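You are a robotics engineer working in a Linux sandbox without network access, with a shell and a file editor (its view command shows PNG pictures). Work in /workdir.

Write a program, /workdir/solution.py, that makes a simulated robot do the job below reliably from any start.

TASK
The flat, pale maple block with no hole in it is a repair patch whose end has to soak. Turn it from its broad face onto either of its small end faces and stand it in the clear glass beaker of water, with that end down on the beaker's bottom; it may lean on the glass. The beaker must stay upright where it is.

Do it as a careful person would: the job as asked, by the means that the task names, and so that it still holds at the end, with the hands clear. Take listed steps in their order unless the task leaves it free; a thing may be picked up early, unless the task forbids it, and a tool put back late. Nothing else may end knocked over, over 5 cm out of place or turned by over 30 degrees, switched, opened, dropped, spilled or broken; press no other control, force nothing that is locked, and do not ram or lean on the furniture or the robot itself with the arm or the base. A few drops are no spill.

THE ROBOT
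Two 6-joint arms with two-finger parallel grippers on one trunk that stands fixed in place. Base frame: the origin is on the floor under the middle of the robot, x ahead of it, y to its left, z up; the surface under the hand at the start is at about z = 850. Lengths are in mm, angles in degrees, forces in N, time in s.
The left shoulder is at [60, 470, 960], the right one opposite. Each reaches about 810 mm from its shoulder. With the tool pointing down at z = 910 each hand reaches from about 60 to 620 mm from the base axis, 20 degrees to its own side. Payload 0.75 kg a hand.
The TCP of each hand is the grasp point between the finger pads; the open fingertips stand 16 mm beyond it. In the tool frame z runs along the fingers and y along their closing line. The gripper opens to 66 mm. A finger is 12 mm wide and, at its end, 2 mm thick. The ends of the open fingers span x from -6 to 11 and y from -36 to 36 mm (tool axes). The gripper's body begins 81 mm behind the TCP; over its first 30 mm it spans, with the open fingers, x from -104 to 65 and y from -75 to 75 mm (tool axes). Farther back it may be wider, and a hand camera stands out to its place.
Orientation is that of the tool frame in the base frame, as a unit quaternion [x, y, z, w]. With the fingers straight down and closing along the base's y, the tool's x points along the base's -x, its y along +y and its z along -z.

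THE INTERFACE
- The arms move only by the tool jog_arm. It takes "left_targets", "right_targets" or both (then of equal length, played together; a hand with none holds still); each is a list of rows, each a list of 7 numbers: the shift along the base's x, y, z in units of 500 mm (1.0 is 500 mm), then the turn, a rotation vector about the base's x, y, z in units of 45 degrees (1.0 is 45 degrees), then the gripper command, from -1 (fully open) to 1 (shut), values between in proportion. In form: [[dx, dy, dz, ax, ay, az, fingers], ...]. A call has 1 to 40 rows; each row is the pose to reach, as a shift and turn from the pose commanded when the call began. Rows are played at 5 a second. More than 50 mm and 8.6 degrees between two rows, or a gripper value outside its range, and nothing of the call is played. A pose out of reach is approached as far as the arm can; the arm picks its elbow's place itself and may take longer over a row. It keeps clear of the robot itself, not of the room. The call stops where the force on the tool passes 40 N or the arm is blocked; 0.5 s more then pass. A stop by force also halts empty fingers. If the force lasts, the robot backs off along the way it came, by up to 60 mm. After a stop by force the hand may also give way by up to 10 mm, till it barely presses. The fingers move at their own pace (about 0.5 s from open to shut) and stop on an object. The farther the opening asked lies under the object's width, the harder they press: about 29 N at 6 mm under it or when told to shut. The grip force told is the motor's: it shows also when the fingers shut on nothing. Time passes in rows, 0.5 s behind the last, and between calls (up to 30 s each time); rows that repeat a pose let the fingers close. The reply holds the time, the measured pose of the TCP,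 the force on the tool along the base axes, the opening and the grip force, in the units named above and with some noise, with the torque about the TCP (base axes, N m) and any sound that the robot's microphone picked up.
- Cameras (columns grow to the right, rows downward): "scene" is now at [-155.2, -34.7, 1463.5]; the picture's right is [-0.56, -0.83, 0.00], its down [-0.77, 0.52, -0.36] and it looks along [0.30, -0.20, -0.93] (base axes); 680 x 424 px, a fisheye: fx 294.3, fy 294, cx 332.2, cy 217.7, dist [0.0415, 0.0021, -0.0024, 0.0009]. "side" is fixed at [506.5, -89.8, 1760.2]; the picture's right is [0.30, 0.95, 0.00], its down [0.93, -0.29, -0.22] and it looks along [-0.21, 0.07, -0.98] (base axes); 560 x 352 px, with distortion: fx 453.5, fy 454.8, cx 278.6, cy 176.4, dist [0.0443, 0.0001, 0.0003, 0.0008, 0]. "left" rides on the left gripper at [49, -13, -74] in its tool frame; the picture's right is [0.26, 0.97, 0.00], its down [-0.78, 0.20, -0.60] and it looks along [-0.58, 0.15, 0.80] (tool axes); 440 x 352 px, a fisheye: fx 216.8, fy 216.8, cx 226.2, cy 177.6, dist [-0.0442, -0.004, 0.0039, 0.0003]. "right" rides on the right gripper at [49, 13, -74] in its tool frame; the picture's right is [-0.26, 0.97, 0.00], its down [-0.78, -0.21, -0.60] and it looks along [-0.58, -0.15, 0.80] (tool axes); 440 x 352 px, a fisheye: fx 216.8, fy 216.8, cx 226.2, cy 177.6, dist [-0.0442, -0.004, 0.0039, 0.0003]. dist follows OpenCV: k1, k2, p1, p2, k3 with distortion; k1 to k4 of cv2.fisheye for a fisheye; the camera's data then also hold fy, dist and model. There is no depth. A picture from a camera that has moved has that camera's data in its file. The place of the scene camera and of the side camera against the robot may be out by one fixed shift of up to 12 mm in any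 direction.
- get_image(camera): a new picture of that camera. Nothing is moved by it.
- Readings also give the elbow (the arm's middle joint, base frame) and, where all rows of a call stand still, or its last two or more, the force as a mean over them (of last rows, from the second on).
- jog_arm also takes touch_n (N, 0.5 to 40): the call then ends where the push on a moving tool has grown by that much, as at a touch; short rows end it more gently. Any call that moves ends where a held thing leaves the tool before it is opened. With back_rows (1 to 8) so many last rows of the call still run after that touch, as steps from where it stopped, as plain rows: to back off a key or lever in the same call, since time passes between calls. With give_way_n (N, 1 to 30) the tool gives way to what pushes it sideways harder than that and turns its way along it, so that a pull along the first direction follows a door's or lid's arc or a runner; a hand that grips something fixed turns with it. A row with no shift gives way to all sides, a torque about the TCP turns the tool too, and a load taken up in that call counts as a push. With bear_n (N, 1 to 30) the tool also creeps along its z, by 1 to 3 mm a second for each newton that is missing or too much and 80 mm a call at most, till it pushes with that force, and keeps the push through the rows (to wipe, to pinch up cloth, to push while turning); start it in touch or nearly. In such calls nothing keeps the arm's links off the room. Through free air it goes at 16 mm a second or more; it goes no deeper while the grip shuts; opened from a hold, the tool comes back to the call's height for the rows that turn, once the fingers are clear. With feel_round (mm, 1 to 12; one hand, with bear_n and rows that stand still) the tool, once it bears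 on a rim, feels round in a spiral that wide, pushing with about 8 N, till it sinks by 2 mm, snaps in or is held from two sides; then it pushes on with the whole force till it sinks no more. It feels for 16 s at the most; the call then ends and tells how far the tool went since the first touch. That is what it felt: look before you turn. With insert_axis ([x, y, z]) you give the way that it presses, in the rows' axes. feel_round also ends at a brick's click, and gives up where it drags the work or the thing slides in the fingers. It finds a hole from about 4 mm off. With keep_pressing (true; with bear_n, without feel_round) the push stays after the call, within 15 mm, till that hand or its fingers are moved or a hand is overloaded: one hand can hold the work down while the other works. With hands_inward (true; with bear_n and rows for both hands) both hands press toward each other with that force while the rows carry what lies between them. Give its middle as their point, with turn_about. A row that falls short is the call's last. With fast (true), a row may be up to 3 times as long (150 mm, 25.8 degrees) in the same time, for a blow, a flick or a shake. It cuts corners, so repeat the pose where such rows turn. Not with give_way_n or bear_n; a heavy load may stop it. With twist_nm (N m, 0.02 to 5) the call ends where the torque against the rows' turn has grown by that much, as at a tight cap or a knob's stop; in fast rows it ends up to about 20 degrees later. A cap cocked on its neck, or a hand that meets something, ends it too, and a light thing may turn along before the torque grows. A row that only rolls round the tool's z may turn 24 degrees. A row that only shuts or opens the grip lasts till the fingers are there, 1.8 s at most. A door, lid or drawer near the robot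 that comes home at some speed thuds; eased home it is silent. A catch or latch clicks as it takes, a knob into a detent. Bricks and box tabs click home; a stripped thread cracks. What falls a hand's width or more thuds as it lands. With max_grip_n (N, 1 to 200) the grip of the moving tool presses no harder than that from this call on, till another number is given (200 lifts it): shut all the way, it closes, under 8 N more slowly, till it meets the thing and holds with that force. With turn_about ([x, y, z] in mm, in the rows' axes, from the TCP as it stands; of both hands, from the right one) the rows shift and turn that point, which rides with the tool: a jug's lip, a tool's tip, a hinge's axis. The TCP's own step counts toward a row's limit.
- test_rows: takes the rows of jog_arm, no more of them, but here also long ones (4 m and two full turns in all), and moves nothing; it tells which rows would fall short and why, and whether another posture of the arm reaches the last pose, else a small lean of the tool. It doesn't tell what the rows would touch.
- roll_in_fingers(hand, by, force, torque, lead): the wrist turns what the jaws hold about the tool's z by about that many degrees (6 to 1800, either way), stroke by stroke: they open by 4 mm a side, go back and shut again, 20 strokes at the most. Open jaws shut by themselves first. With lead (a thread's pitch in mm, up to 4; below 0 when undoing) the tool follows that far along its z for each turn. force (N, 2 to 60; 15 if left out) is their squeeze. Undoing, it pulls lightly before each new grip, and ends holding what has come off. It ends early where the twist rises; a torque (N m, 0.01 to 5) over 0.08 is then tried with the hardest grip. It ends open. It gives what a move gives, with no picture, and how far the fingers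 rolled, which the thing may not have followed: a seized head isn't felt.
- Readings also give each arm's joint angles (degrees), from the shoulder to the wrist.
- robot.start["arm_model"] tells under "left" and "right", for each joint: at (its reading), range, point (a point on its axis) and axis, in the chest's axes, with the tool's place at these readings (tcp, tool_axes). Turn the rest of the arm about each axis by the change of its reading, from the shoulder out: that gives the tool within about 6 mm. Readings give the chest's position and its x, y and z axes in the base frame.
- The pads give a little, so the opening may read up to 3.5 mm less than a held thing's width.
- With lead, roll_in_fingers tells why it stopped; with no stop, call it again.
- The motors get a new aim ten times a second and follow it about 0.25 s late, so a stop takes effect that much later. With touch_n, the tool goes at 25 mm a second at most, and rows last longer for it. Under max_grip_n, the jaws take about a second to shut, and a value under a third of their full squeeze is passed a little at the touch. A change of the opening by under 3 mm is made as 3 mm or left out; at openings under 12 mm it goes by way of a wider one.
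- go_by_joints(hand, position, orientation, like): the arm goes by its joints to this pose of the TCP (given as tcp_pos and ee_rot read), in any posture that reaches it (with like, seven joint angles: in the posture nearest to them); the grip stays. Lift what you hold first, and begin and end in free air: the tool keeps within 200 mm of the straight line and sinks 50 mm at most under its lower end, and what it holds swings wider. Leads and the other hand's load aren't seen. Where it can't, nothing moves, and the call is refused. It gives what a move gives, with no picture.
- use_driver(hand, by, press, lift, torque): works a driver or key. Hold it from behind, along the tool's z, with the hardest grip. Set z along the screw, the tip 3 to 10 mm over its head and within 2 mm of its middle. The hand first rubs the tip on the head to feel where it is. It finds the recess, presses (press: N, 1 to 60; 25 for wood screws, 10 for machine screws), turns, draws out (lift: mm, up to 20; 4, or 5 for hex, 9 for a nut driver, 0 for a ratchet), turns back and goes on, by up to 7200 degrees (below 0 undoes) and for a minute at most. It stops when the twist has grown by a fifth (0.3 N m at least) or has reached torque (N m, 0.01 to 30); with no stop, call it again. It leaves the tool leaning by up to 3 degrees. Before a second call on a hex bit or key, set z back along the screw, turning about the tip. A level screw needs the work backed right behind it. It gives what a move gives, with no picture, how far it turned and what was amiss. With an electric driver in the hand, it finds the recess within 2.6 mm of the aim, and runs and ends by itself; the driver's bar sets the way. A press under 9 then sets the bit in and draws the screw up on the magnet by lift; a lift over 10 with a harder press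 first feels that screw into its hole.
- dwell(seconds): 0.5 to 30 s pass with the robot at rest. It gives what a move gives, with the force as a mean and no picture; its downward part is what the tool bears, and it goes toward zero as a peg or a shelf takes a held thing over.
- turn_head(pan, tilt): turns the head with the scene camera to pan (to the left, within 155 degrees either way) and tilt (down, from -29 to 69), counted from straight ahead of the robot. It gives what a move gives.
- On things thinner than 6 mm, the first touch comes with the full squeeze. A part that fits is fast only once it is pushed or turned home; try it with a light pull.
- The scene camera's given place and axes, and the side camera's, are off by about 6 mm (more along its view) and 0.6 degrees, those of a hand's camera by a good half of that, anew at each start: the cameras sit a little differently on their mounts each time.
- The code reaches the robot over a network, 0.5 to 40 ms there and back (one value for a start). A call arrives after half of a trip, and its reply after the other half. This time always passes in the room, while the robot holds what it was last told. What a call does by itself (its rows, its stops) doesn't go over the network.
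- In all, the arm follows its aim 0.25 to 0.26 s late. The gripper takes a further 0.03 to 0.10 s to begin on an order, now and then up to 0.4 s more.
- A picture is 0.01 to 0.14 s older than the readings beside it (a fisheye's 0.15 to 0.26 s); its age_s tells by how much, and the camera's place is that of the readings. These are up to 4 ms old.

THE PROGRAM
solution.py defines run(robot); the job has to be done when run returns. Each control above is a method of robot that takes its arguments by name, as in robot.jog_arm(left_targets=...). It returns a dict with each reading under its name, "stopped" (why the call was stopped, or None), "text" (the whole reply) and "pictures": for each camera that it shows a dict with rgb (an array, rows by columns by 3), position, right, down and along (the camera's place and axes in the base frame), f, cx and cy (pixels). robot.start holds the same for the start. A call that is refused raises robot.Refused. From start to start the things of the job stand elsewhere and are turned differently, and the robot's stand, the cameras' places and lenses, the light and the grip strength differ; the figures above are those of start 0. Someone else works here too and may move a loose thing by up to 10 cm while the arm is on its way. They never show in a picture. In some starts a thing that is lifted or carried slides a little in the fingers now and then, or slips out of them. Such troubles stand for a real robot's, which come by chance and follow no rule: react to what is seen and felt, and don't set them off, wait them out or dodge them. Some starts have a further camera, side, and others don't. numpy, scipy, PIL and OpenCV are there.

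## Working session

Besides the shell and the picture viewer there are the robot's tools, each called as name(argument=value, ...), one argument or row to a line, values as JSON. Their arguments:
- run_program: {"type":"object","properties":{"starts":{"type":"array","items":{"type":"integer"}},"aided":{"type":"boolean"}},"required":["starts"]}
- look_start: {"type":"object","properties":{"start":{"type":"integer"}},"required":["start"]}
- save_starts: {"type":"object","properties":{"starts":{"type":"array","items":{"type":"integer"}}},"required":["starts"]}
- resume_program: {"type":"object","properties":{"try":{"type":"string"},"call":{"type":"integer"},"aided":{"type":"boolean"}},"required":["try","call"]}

Start 0 reads:
clock: 0.0
left_tcp_pos: [287.8, 47.2, 1130.1]
left_ee_rot: [0.001, 1.0, -0.004, 0.002]
left_force: [1.5, -1.0, 0.8]
left_ft_torque: [-0.07, -0.06, 0.02]
left_width: 65.9
left_grasp_force: 0.0
left_joint angles: [61.6, 37.9, 0.0, 17.5, 0.1, 124.0, 61.5]
left_elbow: [170.0, 266.0, 1160.0]
right_tcp_pos: [308.6, -173.9, 1131.3]
right_ee_rot: [-0.001, 1.0, -0.005, -0.004]
right_force: [0.5, 0.3, -0.9]
right_ft_torque: [0.06, -0.03, -0.06]
right_width: 65.9
right_grasp_force: 0.2
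right_joint angles: [50.0, 8.0, 0.0, 66.1, 0.0, 106.7, 49.8]
right_elbow: [125.1, -393.0, 1249.1]
chest position: [0.0, -0.1, 960.0]
chest axes: [[1.0, -0.0002, 0.0], [0.0002, 1.0, 0.0], [0.0, 0.0, 1.0]]
head pan, tilt: [-33.9, 68.8]
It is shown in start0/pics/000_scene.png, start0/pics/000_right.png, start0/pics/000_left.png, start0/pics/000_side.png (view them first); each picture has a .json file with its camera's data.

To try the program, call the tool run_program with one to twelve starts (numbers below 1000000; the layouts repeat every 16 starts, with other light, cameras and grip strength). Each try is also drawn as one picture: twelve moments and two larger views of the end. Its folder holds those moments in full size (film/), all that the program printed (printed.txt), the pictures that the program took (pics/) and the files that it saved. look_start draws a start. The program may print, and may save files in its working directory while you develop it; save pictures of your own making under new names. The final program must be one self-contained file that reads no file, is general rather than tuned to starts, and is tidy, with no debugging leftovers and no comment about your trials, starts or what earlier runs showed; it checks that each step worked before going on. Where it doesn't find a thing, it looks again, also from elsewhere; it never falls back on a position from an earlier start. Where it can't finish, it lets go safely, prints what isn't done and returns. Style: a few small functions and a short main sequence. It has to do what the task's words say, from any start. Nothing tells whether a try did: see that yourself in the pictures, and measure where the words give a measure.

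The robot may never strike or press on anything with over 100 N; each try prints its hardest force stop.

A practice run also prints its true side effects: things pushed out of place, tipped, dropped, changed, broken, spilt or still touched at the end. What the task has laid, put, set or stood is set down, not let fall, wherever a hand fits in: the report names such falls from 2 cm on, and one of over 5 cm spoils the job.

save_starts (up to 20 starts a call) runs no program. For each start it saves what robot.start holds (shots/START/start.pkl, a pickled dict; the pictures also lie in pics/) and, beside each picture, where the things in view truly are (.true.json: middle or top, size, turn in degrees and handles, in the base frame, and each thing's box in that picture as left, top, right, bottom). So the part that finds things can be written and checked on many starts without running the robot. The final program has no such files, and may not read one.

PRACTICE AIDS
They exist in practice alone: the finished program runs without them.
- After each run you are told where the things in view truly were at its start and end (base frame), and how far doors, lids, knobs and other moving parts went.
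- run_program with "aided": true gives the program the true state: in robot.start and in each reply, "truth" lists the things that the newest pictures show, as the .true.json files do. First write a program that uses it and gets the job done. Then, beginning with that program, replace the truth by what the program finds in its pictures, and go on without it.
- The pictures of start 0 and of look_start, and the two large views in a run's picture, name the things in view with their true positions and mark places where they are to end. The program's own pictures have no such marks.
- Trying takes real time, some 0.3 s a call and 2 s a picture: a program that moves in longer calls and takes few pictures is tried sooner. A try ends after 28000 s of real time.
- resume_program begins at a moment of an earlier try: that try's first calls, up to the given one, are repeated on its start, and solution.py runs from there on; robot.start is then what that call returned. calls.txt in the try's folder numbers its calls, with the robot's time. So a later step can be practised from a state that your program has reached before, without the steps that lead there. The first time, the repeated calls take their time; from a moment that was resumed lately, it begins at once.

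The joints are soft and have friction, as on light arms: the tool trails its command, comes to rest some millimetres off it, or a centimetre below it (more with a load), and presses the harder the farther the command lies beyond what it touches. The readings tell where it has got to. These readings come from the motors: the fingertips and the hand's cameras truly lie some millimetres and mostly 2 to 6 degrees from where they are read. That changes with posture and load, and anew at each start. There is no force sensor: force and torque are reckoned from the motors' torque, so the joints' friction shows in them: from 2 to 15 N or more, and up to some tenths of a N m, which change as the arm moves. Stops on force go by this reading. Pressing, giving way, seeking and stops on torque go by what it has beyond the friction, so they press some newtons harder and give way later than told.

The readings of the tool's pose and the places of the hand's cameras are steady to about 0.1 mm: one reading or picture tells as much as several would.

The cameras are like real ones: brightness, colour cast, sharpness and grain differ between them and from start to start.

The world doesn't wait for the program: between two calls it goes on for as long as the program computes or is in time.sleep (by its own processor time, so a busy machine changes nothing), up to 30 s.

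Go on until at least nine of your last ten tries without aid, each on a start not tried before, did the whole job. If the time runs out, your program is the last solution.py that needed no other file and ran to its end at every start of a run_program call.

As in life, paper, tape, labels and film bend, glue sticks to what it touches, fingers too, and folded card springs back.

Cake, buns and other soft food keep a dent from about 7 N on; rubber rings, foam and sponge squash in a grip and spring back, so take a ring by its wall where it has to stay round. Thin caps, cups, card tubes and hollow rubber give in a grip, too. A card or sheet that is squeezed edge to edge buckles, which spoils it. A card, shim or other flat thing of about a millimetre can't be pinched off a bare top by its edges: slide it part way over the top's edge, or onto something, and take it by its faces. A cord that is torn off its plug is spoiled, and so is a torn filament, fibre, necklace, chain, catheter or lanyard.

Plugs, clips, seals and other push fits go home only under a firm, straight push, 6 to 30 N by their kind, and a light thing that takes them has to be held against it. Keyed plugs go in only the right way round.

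```bash
cd /workdir && ls -laR . | head -50 && cat start0/pics/*.json; nproc; free -g; python3 -V; pip list 2>/dev/null | head -50
```

```text
.:
total 16
drwxr-xr-x  4 agent agent 4096 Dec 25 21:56 .
drwxr-xr-x 22 root  root  4096 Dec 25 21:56 ..
drwxr-xr-x  2 agent agent 4096 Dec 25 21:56 pics
drwxr-xr-x  3 agent agent 4096 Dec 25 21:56 start0

./pics:
total 8
drwxr-xr-x 2 agent agent 4096 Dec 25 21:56 .
drwxr-xr-x 4 agent agent 4096 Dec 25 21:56 ..

./start0:
total 12
drwxr-xr-x 3 agent agent 4096 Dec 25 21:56 .
drwxr-xr-x 4 agent agent 4096 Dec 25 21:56 ..
drwxr-xr-x 2 agent agent 4096 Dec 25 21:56 pics

./start0/pics:
total 1028
drwxr-xr-x 2 agent agent   4096 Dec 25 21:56 .
drwxr-xr-x 3 agent agent   4096 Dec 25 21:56 ..
-rw-r--r-- 1 agent agent    271 Jan  1  1970 000_left.json
-rw-r--r-- 1 agent agent 218624 Jan  1  1970 000_left.png
-rw-r--r-- 1 agent agent    275 Jan  1  1970 000_right.json
-rw-r--r-- 1 agent agent 204324 Jan  1  1970 000_right.png
-rw-r--r-- 1 agent agent    272 Jan  1  1970 000_scene.json
-rw-r--r-- 1 agent agent 379298 Jan  1  1970 000_scene.png
-rw-r--r-- 1 agent agent    272 Jan  1  1970 000_side.json
-rw-r--r-- 1 agent agent 217230 Jan  1  1970 000_side.png
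{"position": [239.6, 35.1, 1203.6], "right": [-0.2524, 0.9676, -0.0089], "down": [0.7752, 0.2077, 0.5966], "along": [0.5791, 0.1436, -0.8025], "f": 216.8, "cx": 226.2, "cy": 177.6, "fy": 216.8, "dist": [-0.0442, -0.004, 0.0039, 0.0003], "model": "fisheye", "age_s": 0.19}{"position": [260.1, -160.4, 1205.5], "right": [0.2553, 0.9668, -0.0124], "down": [0.7811, -0.1986, 0.5919], "along": [0.5698, -0.1608, -0.8059], "f": 216.8, "cx": 226.2, "cy": 177.6, "fy": 216.8, "dist": [-0.0442, -0.004, 0.0039, 0.0003], "model": "fisheye", "age_s": 0.212}{"position": [-155.2, -34.7, 1463.5], "right": [-0.5574, -0.8302, 0.0], "down": [-0.7738, 0.5195, -0.3624], "along": [0.3008, -0.202, -0.932], "f": 294.3, "cx": 332.2, "cy": 217.7, "fy": 294.0, "dist": [0.0415, 0.0021, -0.0024, 0.0009], "model": "fisheye", "age_s": 0.185}{"position": [506.5, -89.8, 1760.2], "right": [0.3002, 0.9539, 0.0], "down": [0.9303, -0.2928, -0.2209], "along": [-0.2107, 0.0663, -0.9753], "f": 453.5, "cx": 278.6, "cy": 176.4, "fy": 454.8, "dist": [0.0443, 0.0001, 0.0003, 0.0008, 0], "model": "radial", "age_s": 0.028}2
               total        used        free      shared  buff/cache   available
Mem:               3           0           3           0           0           3
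Swap:              0           0           0
Python 3.13.15
```

View /workdir/start0/pics/000_scene.png

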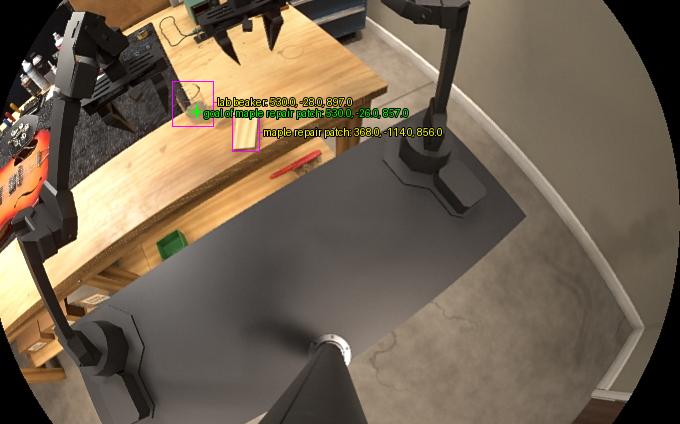

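View /workdir/start0/pics/000_right.png

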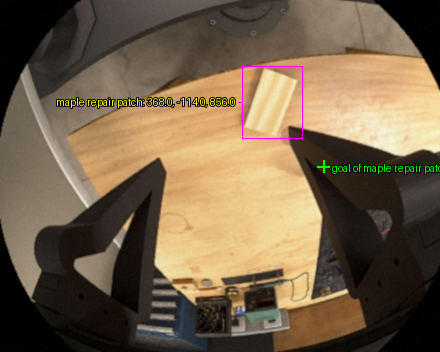

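View /workdir/start0/pics/000_left.png

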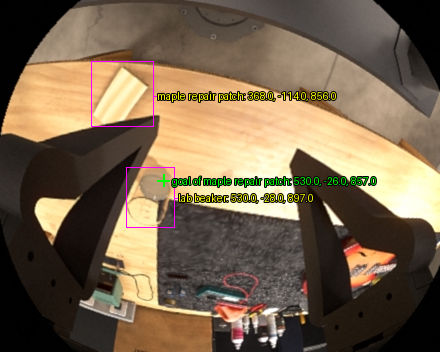

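View /workdir/start0/pics/000_side.png

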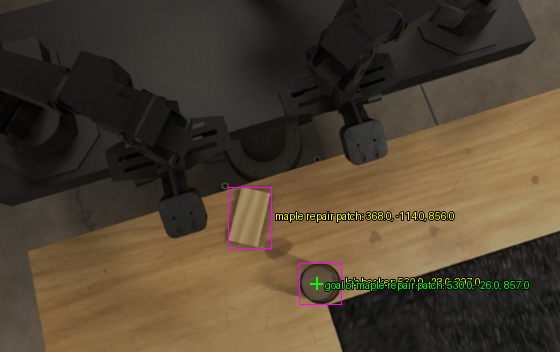

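save_starts(
  starts=[0,1,2,3,4,5,6,7,8,9,10,11,12,13,14,15],
)

```text
shots/0: start.pkl, pics/000_scene.true.json, pics/000_right.true.json, pics/000_left.true.json, pics/000_side.true.json
shots/1: start.pkl, pics/000_scene.true.json, pics/000_right.true.json, pics/000_left.true.json, pics/000_side.true.json
shots/2: start.pkl, pics/000_scene.true.json, pics/000_right.true.json, pics/000_left.true.json, pics/000_side.true.json
shots/3: start.pkl, pics/000_scene.true.json, pics/000_right.true.json, pics/000_left.true.json, pics/000_side.true.json
shots/4: start.pkl, pics/000_scene.true.json, pics/000_right.true.json, pics/000_left.true.json, pics/000_side.true.json
shots/5: start.pkl, pics/000_scene.true.json, pics/000_right.true.json, pics/000_left.true.json, pics/000_side.true.json
shots/6: start.pkl, pics/000_scene.true.json, pics/000_right.true.json, pics/000_left.true.json, pics/000_side.true.json
shots/7: start.pkl, pics/000_scene.true.json, pics/000_right.true.json, pics/000_left.true.json, pics/000_side.true.json
shots/8: start.pkl, pics/000_scene.true.json, pics/000_right.true.json, pics/000_left.true.json, pics/000_side.true.json
shots/9: start.pkl, pics/000_scene.true.json, pics/000_right.true.json, pics/000_left.true.json, pics/000_side.true.json
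shots/10: start.pkl, pics/000_scene.true.json, pics/000_right.true.json, pics/000_left.true.json, pics/000_side.true.json
shots/11: start.pkl, pics/000_scene.true.json, pics/000_right.true.json, pics/000_left.true.json, pics/000_side.true.json
shots/12: start.pkl, pics/000_scene.true.json, pics/000_right.true.json, pics/000_left.true.json, pics/000_side.true.json
shots/13: start.pkl, pics/000_scene.true.json, pics/000_right.true.json, pics/000_left.true.json, pics/000_side.true.json
shots/14: start.pkl, pics/000_scene.true.json, pics/000_right.true.json, pics/000_left.true.json, pics/000_side.true.json
shots/15: start.pkl, pics/000_scene.true.json, pics/000_right.true.json, pics/000_left.true.json, pics/000_side.true.json
```

```bash
cd /workdir && ls shots/0 shots/0/pics shots/1/pics; cat shots/0/pics/*.true.json; python3 -c "
import pickle,pprint
d=pickle.load(open('shots/0/start.pkl','rb'))
for k,v in d.items():
    if k=='pictures':
        for c,p in v.items(): print(c,{a:(b if a!='rgb' else b.shape) for a,b in p.items()})
    else: print(k,':',v)
"; python3 -c "
import numpy,scipy,cv2,PIL;print(numpy.__version__,scipy.__version__,cv2.__version__,PIL.__version__)"; python3 -c "import matplotlib" ; python3 -c "import sklearn"; python3 -c "import torch"; which gcc g++ cc
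```

```text
shots/0:
pics
start.pkl

shots/0/pics:
000_left.json
000_left.png
000_left.true.json
000_right.json
000_right.png
000_right.true.json
000_scene.json
000_scene.png
000_scene.true.json
000_side.json
000_side.png
000_side.true.json

shots/1/pics:
000_left.json
000_left.png
000_left.true.json
000_right.json
000_right.png
000_right.true.json
000_scene.json
000_scene.png
000_scene.true.json
000_side.json
000_side.png
000_side.true.json
{"time_s": 0.0, "things": [{"name": "maple repair patch", "centre": [368.0, -114.0, 856.0], "size": [110.0, 60.0, 12.0], "yaw": -30.0, "tilt": 0, "foot_top_z": [850.0, 862.0], "box": [91, 61, 153, 126]}, {"name": "lab beaker", "centre": [530.0, -28.0, 897.0], "size": [75.0, 71.0, 95.0], "yaw": 76.0, "tilt": 0, "foot_top_z": [850.0, 945.0], "box": [126, 167, 174, 227]}]}{"time_s": 0.0, "things": [{"name": "maple repair patch", "centre": [368.0, -114.0, 856.0], "size": [110.0, 60.0, 12.0], "yaw": -30.0, "tilt": 0, "foot_top_z": [850.0, 862.0], "box": [242, 66, 302, 138]}, {"name": "lab beaker", "centre": [530.0, -28.0, 897.0], "size": [75.0, 71.0, 95.0], "yaw": 76.0, "tilt": 0, "foot_top_z": [850.0, 945.0]}]}{"time_s": 0.0, "things": [{"name": "maple repair patch", "centre": [368.0, -114.0, 856.0], "size": [110.0, 60.0, 12.0], "yaw": -30.0, "tilt": 0, "foot_top_z": [850.0, 862.0], "box": [232, 115, 259, 151]}, {"name": "lab beaker", "centre": [530.0, -28.0, 897.0], "size": [75.0, 71.0, 95.0], "yaw": 76.0, "tilt": 0, "foot_top_z": [850.0, 945.0], "box": [172, 81, 213, 126]}]}{"time_s": 0.0, "things": [{"name": "maple repair patch", "centre": [368.0, -114.0, 856.0], "size": [110.0, 60.0, 12.0], "yaw": -30.0, "tilt": 0, "foot_top_z": [850.0, 862.0], "box": [228, 187, 271, 248]}, {"name": "lab beaker", "centre": [530.0, -28.0, 897.0], "size":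 [75.0, 71.0, 95.0], "yaw": 76.0, "tilt": 0, "foot_top_z": [850.0, 945.0], "box": [299, 263, 341, 304]}]}stopped : None
text : clock: 0.0
left_tcp_pos: [287.8, 47.2, 1130.1]
left_ee_rot: [0.001, 1.0, -0.004, 0.002]
left_force: [1.5, -1.0, 0.8]
left_ft_torque: [-0.07, -0.06, 0.02]
left_width: 65.9
left_grasp_force: 0.0
left_joint angles: [61.6, 37.9, 0.0, 17.5, 0.1, 124.0, 61.5]
left_elbow: [170.0, 266.0, 1160.0]
right_tcp_pos: [308.6, -173.9, 1131.3]
right_ee_rot: [-0.001, 1.0, -0.005, -0.004]
right_force: [0.5, 0.3, -0.9]
right_ft_torque: [0.06, -0.03, -0.06]
right_width: 65.9
right_grasp_force: 0.2
right_joint angles: [50.0, 8.0, 0.0, 66.1, 0.0, 106.7, 49.8]
right_elbow: [125.1, -393.0, 1249.1]
chest position: [0.0, -0.1, 960.0]
chest axes: [[1.0, -0.0002, 0.0], [0.0002, 1.0, 0.0], [0.0, 0.0, 1.0]]
head pan, tilt: [-33.9, 68.8]
clock : 0.0
left_tcp_pos : [287.8, 47.2, 1130.1]
left_ee_rot : [0.001, 1.0, -0.004, 0.002]
left_force : [1.5, -1.0, 0.8]
left_ft_torque : [-0.07, -0.06, 0.02]
left_width : 65.9
left_grasp_force : 0.0
left_joint angles : [61.6, 37.9, 0.0, 17.5, 0.1, 124.0, 61.5]
left_elbow : [170.0, 266.0, 1160.0]
right_tcp_pos : [308.6, -173.9, 1131.3]
right_ee_rot : [-0.001, 1.0, -0.005, -0.004]
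right_force : [0.5, 0.3, -0.9]
right_ft_torque : [0.06, -0.03, -0.06]
right_width : 65.9
right_grasp_force : 0.2
right_joint angles : [50.0, 8.0, 0.0, 66.1, 0.0, 106.7, 49.8]
right_elbow : [125.1, -393.0, 1249.1]
chest position : [0.0, -0.1, 960.0]
chest axes : [[1.0, -0.0002, 0.0], [0.0002, 1.0, 0.0], [0.0, 0.0, 1.0]]
head pan, tilt : [-33.9, 68.8]
scene {'position': array([-155.2,  -34.7, 1463.5]), 'right': array([-0.5574, -0.8302,  0.    ]), 'down': array([-0.7738,  0.5195, -0.3624]), 'along': array([ 0.3008, -0.202 , -0.932 ]), 'f': 294.3, 'cx': 332.2, 'cy': 217.7, 'fy': 294.0, 'dist': array([ 0.0415,  0.0021, -0.0024,  0.0009]), 'model': 'fisheye', 'age_s': 0.185, 'rgb': (424, 680, 3)}
right {'position': array([ 260.1, -160.4, 1205.5]), 'right': array([ 0.2553,  0.9668, -0.0124]), 'down': array([ 0.7811, -0.1986,  0.5919]), 'along': array([ 0.5698, -0.1608, -0.8059]), 'f': 216.8, 'cx': 226.2, 'cy': 177.6, 'fy': 216.8, 'dist': array([-0.0442, -0.004 ,  0.0039,  0.0003]), 'model': 'fisheye', 'age_s': 0.212, 'rgb': (352, 440, 3)}
left {'position': array([ 239.6,   35.1, 1203.6]), 'right': array([-0.2524,  0.9676, -0.0089]), 'down': array([0.7752, 0.2077, 0.5966]), 'along': array([ 0.5791,  0.1436, -0.8025]), 'f': 216.8, 'cx': 226.2, 'cy': 177.6, 'fy': 216.8, 'dist': array([-0.0442, -0.004 ,  0.0039,  0.0003]), 'model': 'fisheye', 'age_s': 0.19, 'rgb': (352, 440, 3)}
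side {'position': array([ 506.5,  -89.8, 1760.2]), 'right': array([0.3002, 0.9539, 0.    ]), 'down': array([ 0.9303, -0.2928, -0.2209]), 'along': array([-0.2107,  0.0663, -0.9753]), 'f': 453.5, 'cx': 278.6, 'cy': 176.4, 'fy': 454.8, 'dist': array([0.0443, 0.0001, 0.0003, 0.0008, 0.    ]), 'model': 'radial', 'age_s': 0.028, 'rgb': (352, 560, 3)}
arm_model : {'left': {'at': [61.63, 37.94, 0.0, 17.55, 0.12, 124.04, 61.52], 'range': [[-175.0, 175.0], [-104.0, 70.0], [0.0, 0.0], [2.0, 178.0], [-175.0, 175.0], [-105.0, 126.0], [-175.0, 175.0]], 'point': [[60.0, 470.0, -48.1], [60.0, 470.0, 0.0], [60.0, 470.0, 0.0], [170.0, 266.4, 200.0], [248.3, 121.4, 313.3], [287.5, 48.9, 370.0], [287.7, 48.0, 265.2]], 'axis': [[0.0, 0.0, -1.0], [0.8799, 0.4752, 0.0], [0.0, 0.0, 0.0], [0.8799, 0.4752, 0.0], [-0.3916, 0.725, -0.5666], [0.8804, 0.4742, -0.0017], [-0.0023, 0.008, 1.0]], 'slides': [False, False, False, False, False, False, False], 'tcp': [288.0, 47.3, 170.2], 'tool_axes': [[-1.0, 0.0022, -0.0032], [0.0022, 1.0, -0.008], [0.0031, -0.008, -1.0]]}, 'right': {'at': [49.98, 8.04, 0.0, 66.06, 0.02, 106.65, 49.83], 'range': [[-175.0, 175.0], [-104.0, 70.0], [0.0, 0.0], [2.0, 178.0], [-175.0, 175.0], [-105.0, 126.0], [-175.0, 175.0]], 'point': [[60.0, -470.0, -48.0], [60.0, -470.0, 0.0], [60.0, -470.0, 0.0], [124.9, -392.7, 288.7], [248.6, -245.4, 343.5], [310.4, -171.7, 370.9], [309.5, -172.8, 266.1]], 'axis': [[0.0, 0.0, 1.0], [-0.7659, 0.643, 0.0], [0.0, 0.0, 0.0], [-0.7659, 0.643, 0.0], [0.6184, 0.7366, 0.2739], [-0.7659, 0.6429, 0.0004], [-0.0088, -0.0099, -0.9999]], 'slides': [False, False, False, False, False, False, False], 'tcp': [308.7, -173.7, 171.2], 'tool_axes': [[-1.0, -0.002, 0.008], [-0.002, 0.9999, -0.0099], [-0.008, -0.0099, -0.9999]]}}
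2.3.5 1.16.1 4.12.0 12.3.0Traceback (most recent call last):
  File "<string>", line 1, in <module>
    import matplotlib
ModuleNotFoundError: No module named 'matplotlib'
Traceback (most recent call last):
  File "<string>", line 1, in <module>
    import sklearn
ModuleNotFoundError: No module named 'sklearn'
Traceback (most recent call last):
  File "<string>", line 1, in <module>
    import torch
ModuleNotFoundError: No module named 'torch'
which: no gcc in (/usr/local/sbin:/usr/local/bin:/usr/sbin:/usr/bin:/sbin:/bin)
which: no g++ in (/usr/local/sbin:/usr/local/bin:/usr/sbin:/usr/bin:/sbin:/bin)
which: no cc in (/usr/local/sbin:/usr/local/bin:/usr/sbin:/usr/bin:/sbin:/bin)
```

```bash
cd /workdir && cat > tab.py <<'E'
import pickle,json,glob,sys
for s in sorted(int(p.split('/')[1]) for p in glob.glob('shots/*')):
    d=pickle.load(open(f'shots/{s}/start.pkl','rb'))
    th={}
    for f in glob.glob(f'shots/{s}/pics/*.true.json'):
        for t in json.load(open(f))['things']: th[t['name']]=t
    print(s,list(d['pictures']),'L',d['left_tcp_pos'],'R',d['right_tcp_pos'],'chest',d['chest position'],'head',d['head pan, tilt'], 'sh', d['arm_model']['left']['point'][1])
    for n,t in th.items(): print('    ',n,t['centre'],t['size'],t['yaw'],t['foot_top_z'])
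E
python3 tab.py
cat > mont.py <<'E'
import sys,cv2,numpy as np
def montage(files,out,cols,scale=1.0):
    ims=[cv2.imread(f) for f in files]
    ims=[cv2.resize(i,None,fx=scale,fy=scale,interpolation=cv2.INTER_AREA if scale<1 else cv2.INTER_CUBIC) for i in ims]
    h=max(i.shape[0] for i in ims);w=max(i.shape[1] for i in ims)
    rows=(len(ims)+cols-1)//cols
    M=np.zeros((rows*h,cols*w,3),np.uint8)
    for k,i in enumerate(ims):
        cv2.putText(i,'/'.join(files[k].split('/')[-3:]).replace('pics/',''),(3,12),0,0.4,(0,255,0),1)
        M[k//cols*h:k//cols*h+i.shape[0],k%cols*w:k%cols*w+i.shape[1]]=i
    cv2.imwrite(out,M)
if __name__=='__main__':
    montage(sys.argv[4:],sys.argv[1],int(sys.argv[2]),float(sys.argv[3]))
E
mkdir -p v; python3 mont.py v/scene_a.png 3 1 shots/{0,1,2,3,4,5,6,7,8}/pics/000_scene.png;python3 mont.py v/scene_b.png 3 1 shots/{9,10,11,12,13,14,15}/pics/000_scene.png; python3 mont.py v/left.png 4 1 shots/{0..15}/pics/000_left.png; python3 mont.py v/right.png 4 1 shots/{0..15}/pics/000_right.png
```

```text
0 ['scene', 'right', 'left', 'side'] L [287.8, 47.2, 1130.1] R [308.6, -173.9, 1131.3] chest [0.0, -0.1, 960.0] head [-33.9, 68.8] sh [60.0, 470.0, 0.0]
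     maple repair patch [368.0, -114.0, 856.0] [110.0, 60.0, 12.0] -30.0 [850.0, 862.0]
     lab beaker [530.0, -28.0, 897.0] [75.0, 71.0, 95.0] 76.0 [850.0, 945.0]
1 ['scene', 'right', 'left', 'side'] L [259.7, 128.2, 1131.3] R [310.9, -168.9, 1132.2] chest [0.0, -0.1, 959.9] head [13.1, 68.8] sh [60.0, 470.0, 0.0]
     maple repair patch [395.0, -110.0, 856.0] [110.0, 60.0, 12.0] 84.0 [850.0, 862.0]
     lab beaker [376.0, 80.0, 897.0] [75.0, 71.0, 95.0] 74.0 [850.0, 945.0]
2 ['scene', 'right', 'left', 'side'] L [257.8, 133.2, 1131.6] R [276.3, -88.4, 1130.6] chest [0.2, -0.1, 959.9] head [29.8, 68.4] sh [60.0, 470.0, 0.0]
     maple repair patch [323.0, -94.0, 856.0] [110.0, 60.0, 12.0] 178.0 [850.0, 862.0]
     lab beaker [425.0, 91.0, 897.0] [75.0, 71.0, 95.0] 70.0 [850.0, 945.0]
3 ['scene', 'right', 'left', 'side'] L [267.3, 113.4, 1130.9] R [273.0, -98.1, 1130.8] chest [0.1, -0.1, 960.0] head [5.1, 65.3] sh [60.0, 470.0, 0.0]
     maple repair patch [414.0, -118.0, 856.0] [110.0, 60.0, 12.0] -42.0 [850.0, 862.0]
     lab beaker [446.0, 165.0, 897.0] [75.0, 71.0, 95.0] -77.0 [850.0, 945.0]
4 ['scene', 'right', 'left', 'side'] L [273.8, 96.3, 1130.8] R [277.4, -84.7, 1130.2] chest [0.0, -0.2, 959.9] head [9.9, 37.8] sh [60.0, 470.0, 0.0]
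     maple repair patch [433.0, -62.0, 856.0] [110.0, 60.0, 12.0] -157.0 [850.0, 862.0]
     lab beaker [308.0, 73.0, 897.0] [75.0, 71.0, 95.0] 177.0 [850.0, 945.0]
5 ['scene', 'right', 'left', 'side'] L [261.1, 126.9, 1131.4] R [263.3, -121.6, 1132.0] chest [0.1, 0.1, 960.0] head [2.3, 43.6] sh [60.0, 470.0, 0.0]
     maple repair patch [384.0, -139.0, 856.0] [110.0, 60.0, 12.0] 120.0 [850.0, 862.0]
     lab beaker [450.0, 106.0, 897.0] [75.0, 71.0, 95.0] -141.0 [850.0, 945.0]
6 ['scene', 'right', 'left', 'side'] L [271.5, 103.3, 1131.2] R [299.1, -189.5, 1131.9] chest [-0.1, 0.1, 960.0] head [-28.7, 60.7] sh [60.0, 470.0, 0.0]
     maple repair patch [530.0, -62.0, 856.0] [110.0, 60.0, 12.0] 30.0 [850.0, 862.0]
     lab beaker [349.0, -8.0, 897.0] [75.0, 71.0, 95.0] 21.0 [850.0, 945.0]
7 ['scene', 'right', 'left', 'side'] L [275.4, 92.3, 1131.4] R [290.3, -203.3, 1131.9] chest [0.1, -0.0, 960.0] head [13.4, 40.0] sh [60.0, 470.0, 0.0]
     maple repair patch [511.0, -171.0, 856.0] [110.0, 60.0, 12.0] -135.0 [850.0, 862.0]
     lab beaker [328.0, 22.0, 897.0] [75.0, 71.0, 95.0] 136.0 [850.0, 945.0]
8 ['scene', 'right', 'left', 'side'] L [272.5, 101.3, 1130.8] R [269.4, -107.5, 1131.4] chest [0.1, -0.1, 959.8] head [14.5, 53.2] sh [60.0, 470.0, 0.0]
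     maple repair patch [386.0, -119.0, 856.0] [110.0, 60.0, 12.0] 28.0 [850.0, 862.0]
     lab beaker [423.0, 125.0, 897.0] [75.0, 71.0, 95.0] -125.0 [850.0, 945.0]
9 ['scene', 'right', 'left', 'side'] L [279.2, 80.0, 1130.8] R [302.0, -185.5, 1132.0] chest [0.1, -0.1, 960.1] head [-14.0, 54.3] sh [60.0, 470.0, 0.0]
     maple repair patch [438.0, -141.0, 856.0] [110.0, 60.0, 12.0] -103.0 [850.0, 862.0]
     lab beaker [431.0, 44.0, 897.0] [75.0, 71.0, 95.0] 137.0 [850.0, 945.0]
10 ['scene', 'right', 'left', 'side'] L [280.3, 77.4, 1130.9] R [300.3, -187.3, 1131.6] chest [0.1, -0.0, 960.0] head [-23.7, 57.5] sh [60.0, 470.0, 0.0]
     maple repair patch [380.0, -109.0, 856.0] [110.0, 60.0, 12.0] -100.0 [850.0, 862.0]
     lab beaker [420.0, 15.0, 897.0] [75.0, 71.0, 95.0] -143.0 [850.0, 945.0]
11 ['scene', 'right', 'left', 'side'] L [300.6, 470.3, 1158.3] R [319.3, -270.2, 1132.6] chest [0.0, -0.1, 960.1] head [-15.9, 56.9] sh [60.0, 470.0, 0.0]
     maple repair patch [291.0, -203.0, 856.0] [110.0, 60.0, 12.0] -55.0 [850.0, 862.0]
     lab beaker [391.0, 49.0, 897.0] [75.0, 71.0, 95.0] 92.0 [850.0, 945.0]
12 ['scene', 'right', 'left', 'side'] L [266.6, 115.3, 1130.9] R [272.0, -100.3, 1130.8] chest [-0.1, -0.1, 960.1] head [35.0, 68.2] sh [60.0, 470.0, 0.0]
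     maple repair patch [353.0, -69.0, 856.0] [110.0, 60.0, 12.0] 174.0 [850.0, 862.0]
     lab beaker [493.0, 127.0, 897.0] [75.0, 71.0, 95.0] 28.0 [850.0, 945.0]
13 ['scene', 'right', 'left', 'side'] L [300.7, 470.1, 1158.0] R [305.8, -286.3, 1132.7] chest [-0.0, 0.0, 960.0] head [-18.9, 41.2] sh [60.0, 470.0, 0.0]
     maple repair patch [354.0, -193.0, 856.0] [110.0, 60.0, 12.0] 21.0 [850.0, 862.0]
     lab beaker [365.0, 7.0, 897.0] [75.0, 71.0, 95.0] 166.0 [850.0, 945.0]
14 ['scene', 'right', 'left', 'side'] L [300.3, 469.8, 1157.6] R [289.5, -204.9, 1131.8] chest [0.1, 0.1, 959.9] head [-28.9, 59.8] sh [60.0, 470.0, 0.0]
     maple repair patch [370.0, -193.0, 856.0] [110.0, 60.0, 12.0] 166.0 [850.0, 862.0]
     lab beaker [382.0, 64.0, 897.0] [75.0, 71.0, 95.0] 19.0 [850.0, 945.0]
15 ['scene', 'right', 'left', 'side'] L [265.3, 117.5, 1131.1] R [276.1, -91.0, 1130.8] chest [0.1, 0.1, 960.0] head [25.2, 41.4] sh [60.0, 470.0, 0.0]
     maple repair patch [266.0, -105.0, 856.0] [110.0, 60.0, 12.0] -105.0 [850.0, 862.0]
     lab beaker [372.0, 132.0, 897.0] [75.0, 71.0, 95.0] -122.0 [850.0, 945.0]
```

View /workdir/v/scene_a.png

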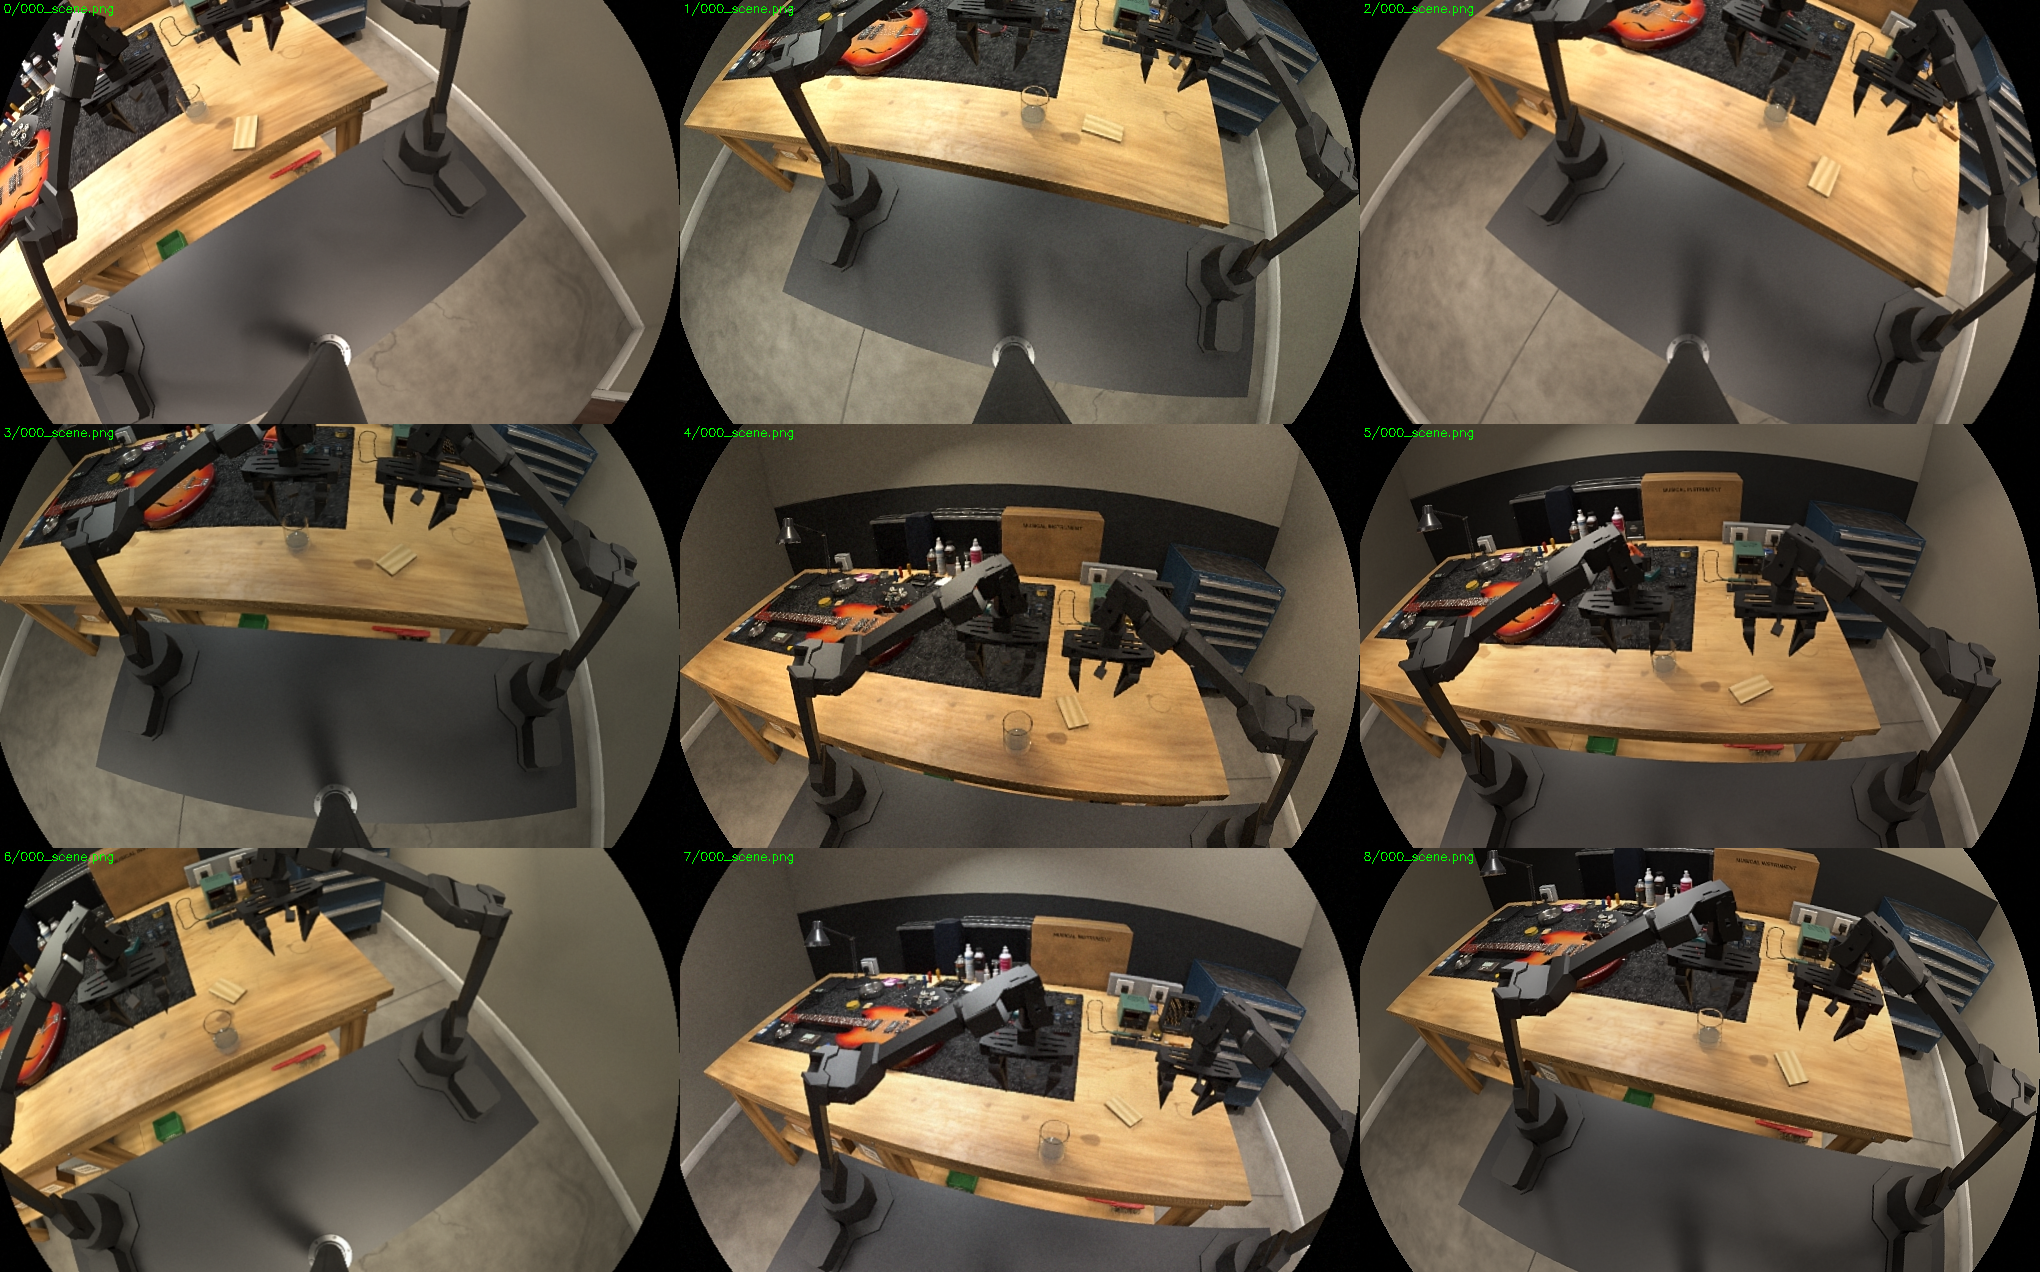

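View /workdir/v/left.png

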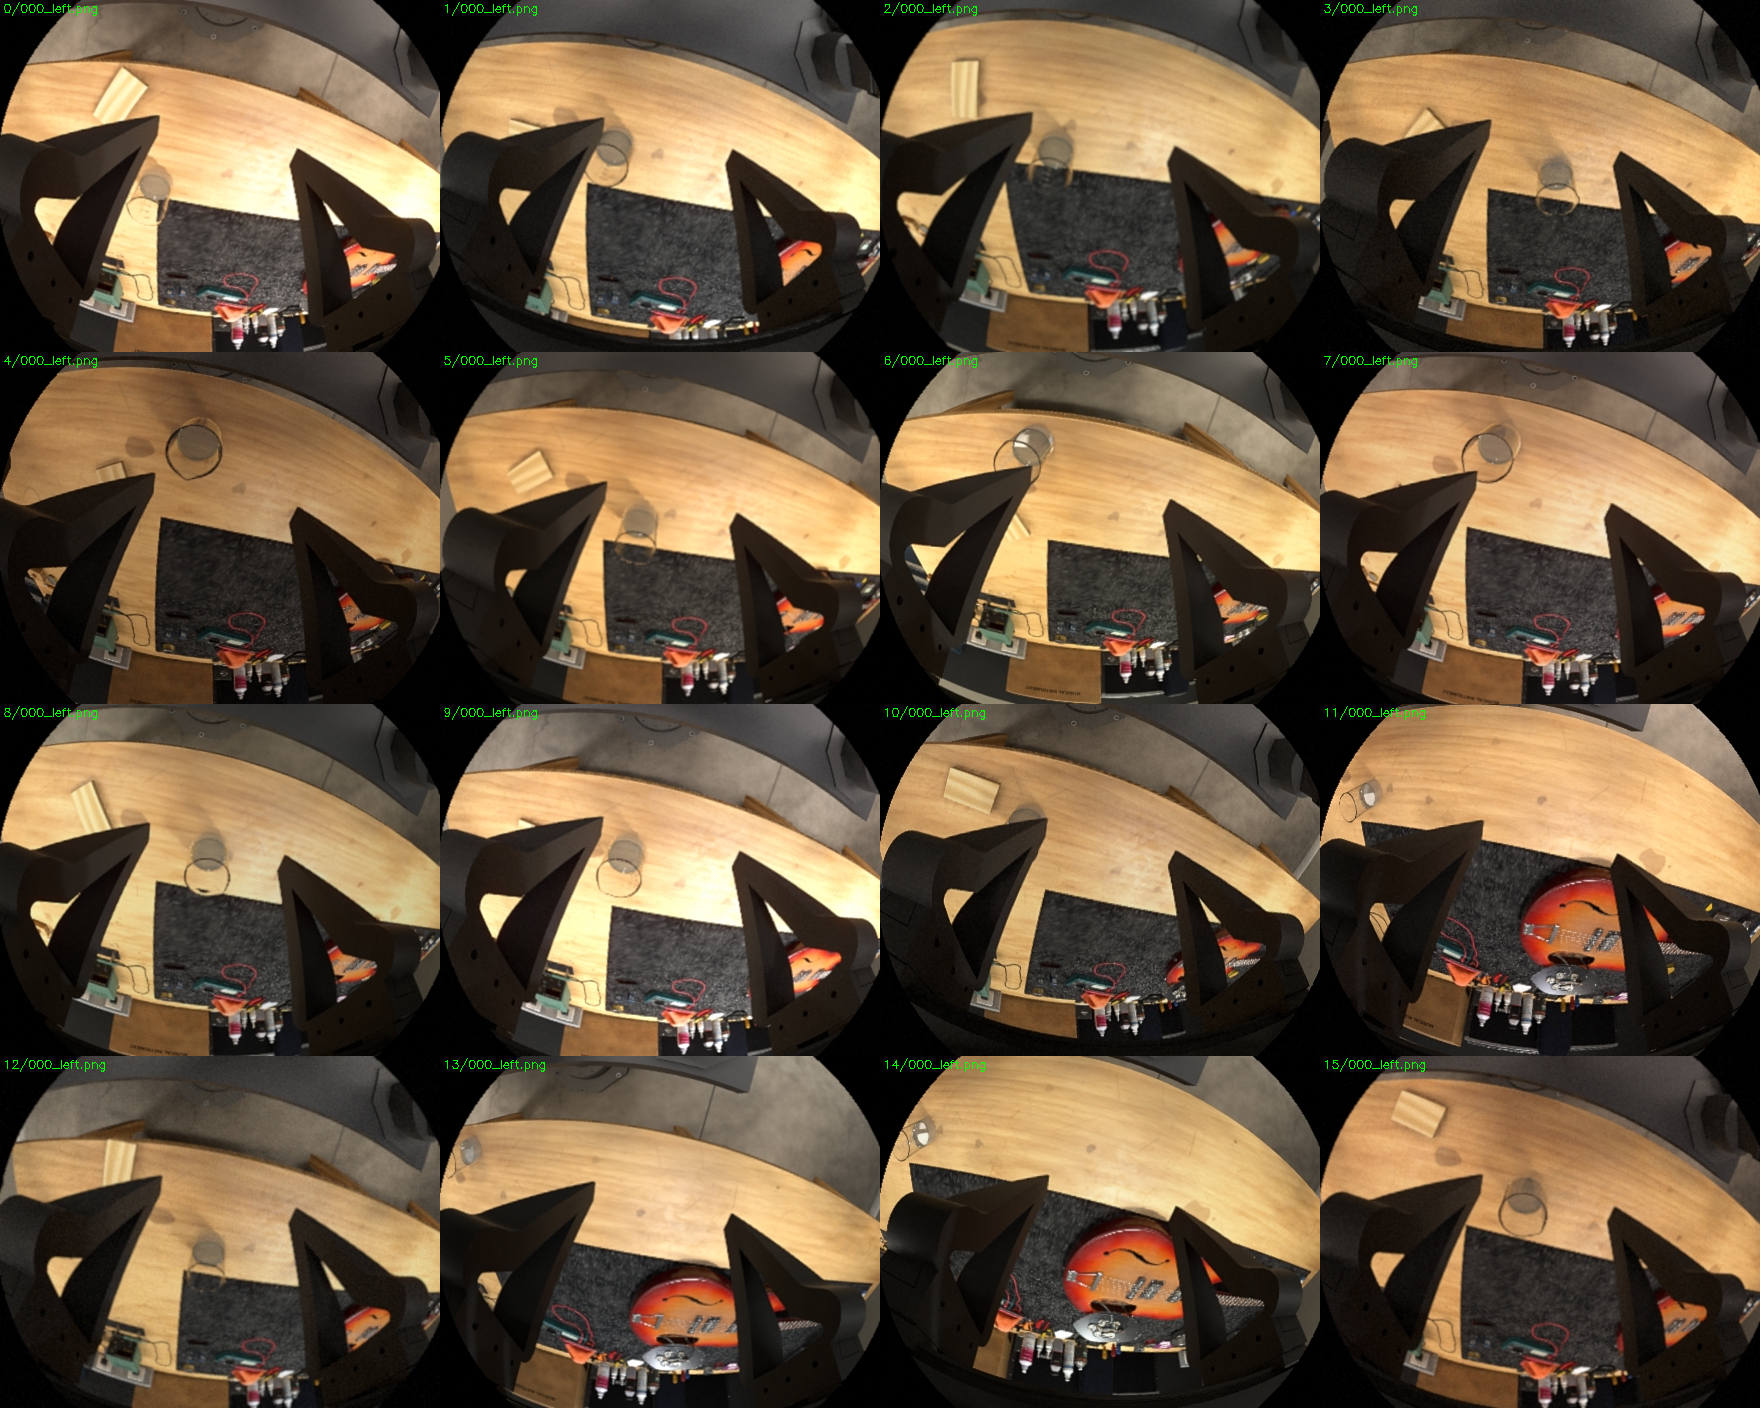

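```bash
cd /workdir && python3 mont.py v/side.png 4 0.9 shots/{0..15}/pics/000_side.png; for i in {0..15}; do python3 -c "
import json;d=json.load(open('shots/$i/pics/000_side.json'));print($i,d['position'],d['along'],d['f']);d=json.load(open('shots/$i/pics/000_scene.json'));print('    ',d['position'],d['f'],d['cx'],d['cy'],d['dist']);d=json.load(open('shots/$i/pics/000_right.json'));print('    ',d['f'],d['cx'],d['cy'],d['dist'])"; done
```

```text
0 [506.5, -89.8, 1760.2] [-0.2107, 0.0663, -0.9753] 453.5
     [-155.2, -34.7, 1463.5] 294.3 332.2 217.7 [0.0415, 0.0021, -0.0024, 0.0009]
     216.8 226.2 177.6 [-0.0442, -0.004, 0.0039, 0.0003]
1 [416.6, -125.1, 1773.8] [-0.1954, 0.1795, -0.9642] 427.6
     [-146.2, 14.2, 1463.5] 294.3 332.2 217.7 [0.0415, 0.0021, -0.0024, 0.0009]
     216.8 226.2 177.6 [-0.0442, -0.004, 0.0039, 0.0003]
2 [463.7, -245.2, 2074.1] [-0.1821, 0.2339, -0.9551] 463.0
     [-152.4, 31.3, 1463.9] 294.3 332.2 217.7 [0.0415, 0.0021, -0.0024, 0.0009]
     216.8 226.2 177.6 [-0.0442, -0.004, 0.0039, 0.0003]
3 [247.4, 113.1, 1805.4] [0.1577, -0.1617, -0.9742] 463.0
     [-139.4, 6.0, 1467.5] 294.3 332.2 217.7 [0.0415, 0.0021, -0.0024, 0.0009]
     216.8 226.2 177.6 [-0.0442, -0.004, 0.0039, 0.0003]
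4 [71.8, 94.3, 1783.3] [0.2497, -0.1149, -0.9615] 463.0
     [-108.0, 17.2, 1508.6] 294.3 332.2 217.7 [0.0415, 0.0021, -0.0024, 0.0009]
     216.8 226.2 177.6 [-0.0442, -0.004, 0.0039, 0.0003]
5 [485.8, 20.7, 1774.1] [-0.2339, -0.0569, -0.9706] 463.0
     [-111.7, 3.9, 1498.8] 294.3 332.2 217.7 [0.0415, 0.0021, -0.0024, 0.0009]
     216.8 226.2 177.6 [-0.0442, -0.004, 0.0039, 0.0003]
6 [649.3, 243.7, 2091.3] [-0.2918, -0.2583, -0.9209] 463.0
     [-141.5, -35.8, 1473.2] 294.3 332.2 217.7 [0.0415, 0.0021, -0.0024, 0.0009]
     216.8 226.2 177.6 [-0.0442, -0.004, 0.0039, 0.0003]
7 [236.4, -186.5, 1841.1] [0.0795, 0.2133, -0.9737] 463.0
     [-110.9, 22.9, 1504.9] 294.3 332.2 217.7 [0.0415, 0.0021, -0.0024, 0.0009]
     216.8 226.2 177.6 [-0.0442, -0.004, 0.0039, 0.0003]
8 [502.6, -139.6, 1761.1] [-0.1934, 0.2574, -0.9468] 413.3
     [-125.1, 21.3, 1483.6] 294.3 332.2 217.7 [0.0415, 0.0021, -0.0024, 0.0009]
     216.8 226.2 177.6 [-0.0442, -0.004, 0.0039, 0.0003]
9 [533.0, -37.2, 1761.6] [-0.313, -0.0061, -0.9497] 463.0
     [-126.1, -20.1, 1482.1] 294.3 332.2 217.7 [0.0415, 0.0021, -0.0024, 0.0009]
     216.8 226.2 177.6 [-0.0442, -0.004, 0.0039, 0.0003]
10 [376.4, -28.5, 1757.3] [-0.1244, -0.0107, -0.9922] 463.0
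     [-134.6, -31.8, 1477.4] 294.3 332.2 217.7 [0.0415, 0.0021, -0.0024, 0.0009]
     216.8 226.2 177.6 [-0.0442, -0.004, 0.0039, 0.0003]
11 [-0.5, 150.1, 1895.5] [0.3317, -0.0391, -0.9426] 463.0
     [-130.2, -21.7, 1478.3] 294.3 332.2 217.7 [0.0415, 0.0021, -0.0024, 0.0009]
     216.8 226.2 177.6 [-0.0442, -0.004, 0.0039, 0.0003]
12 [375.9, 38.9, 1782.7] [-0.0728, -0.0222, -0.9971] 387.9
     [-155.2, 36.4, 1464.2] 294.3 332.2 217.7 [0.0415, 0.0021, -0.0024, 0.0009]
     216.8 226.2 177.6 [-0.0442, -0.004, 0.0039, 0.0003]
13 [192.3, 91.0, 1914.1] [0.0743, -0.1816, -0.9806] 463.0
     [-114.6, -31.6, 1502.8] 294.3 332.2 217.7 [0.0415, 0.0021, -0.0024, 0.0009]
     216.8 226.2 177.6 [-0.0442, -0.004, 0.0039, 0.0003]
14 [101.4, 157.6, 1914.8] [0.1998, -0.2292, -0.9527] 463.0
     [-140.7, -36.6, 1474.3] 294.3 332.2 217.7 [0.0415, 0.0021, -0.0024, 0.0009]
     216.8 226.2 177.6 [-0.0442, -0.004, 0.0039, 0.0003]
15 [35.0, -182.8, 2101.3] [0.1613, 0.215, -0.9632] 463.0
     [-118.9, 41.5, 1502.3] 294.3 332.2 217.7 [0.0415, 0.0021, -0.0024, 0.0009]
     216.8 226.2 177.6 [-0.0442, -0.004, 0.0039, 0.0003]
```

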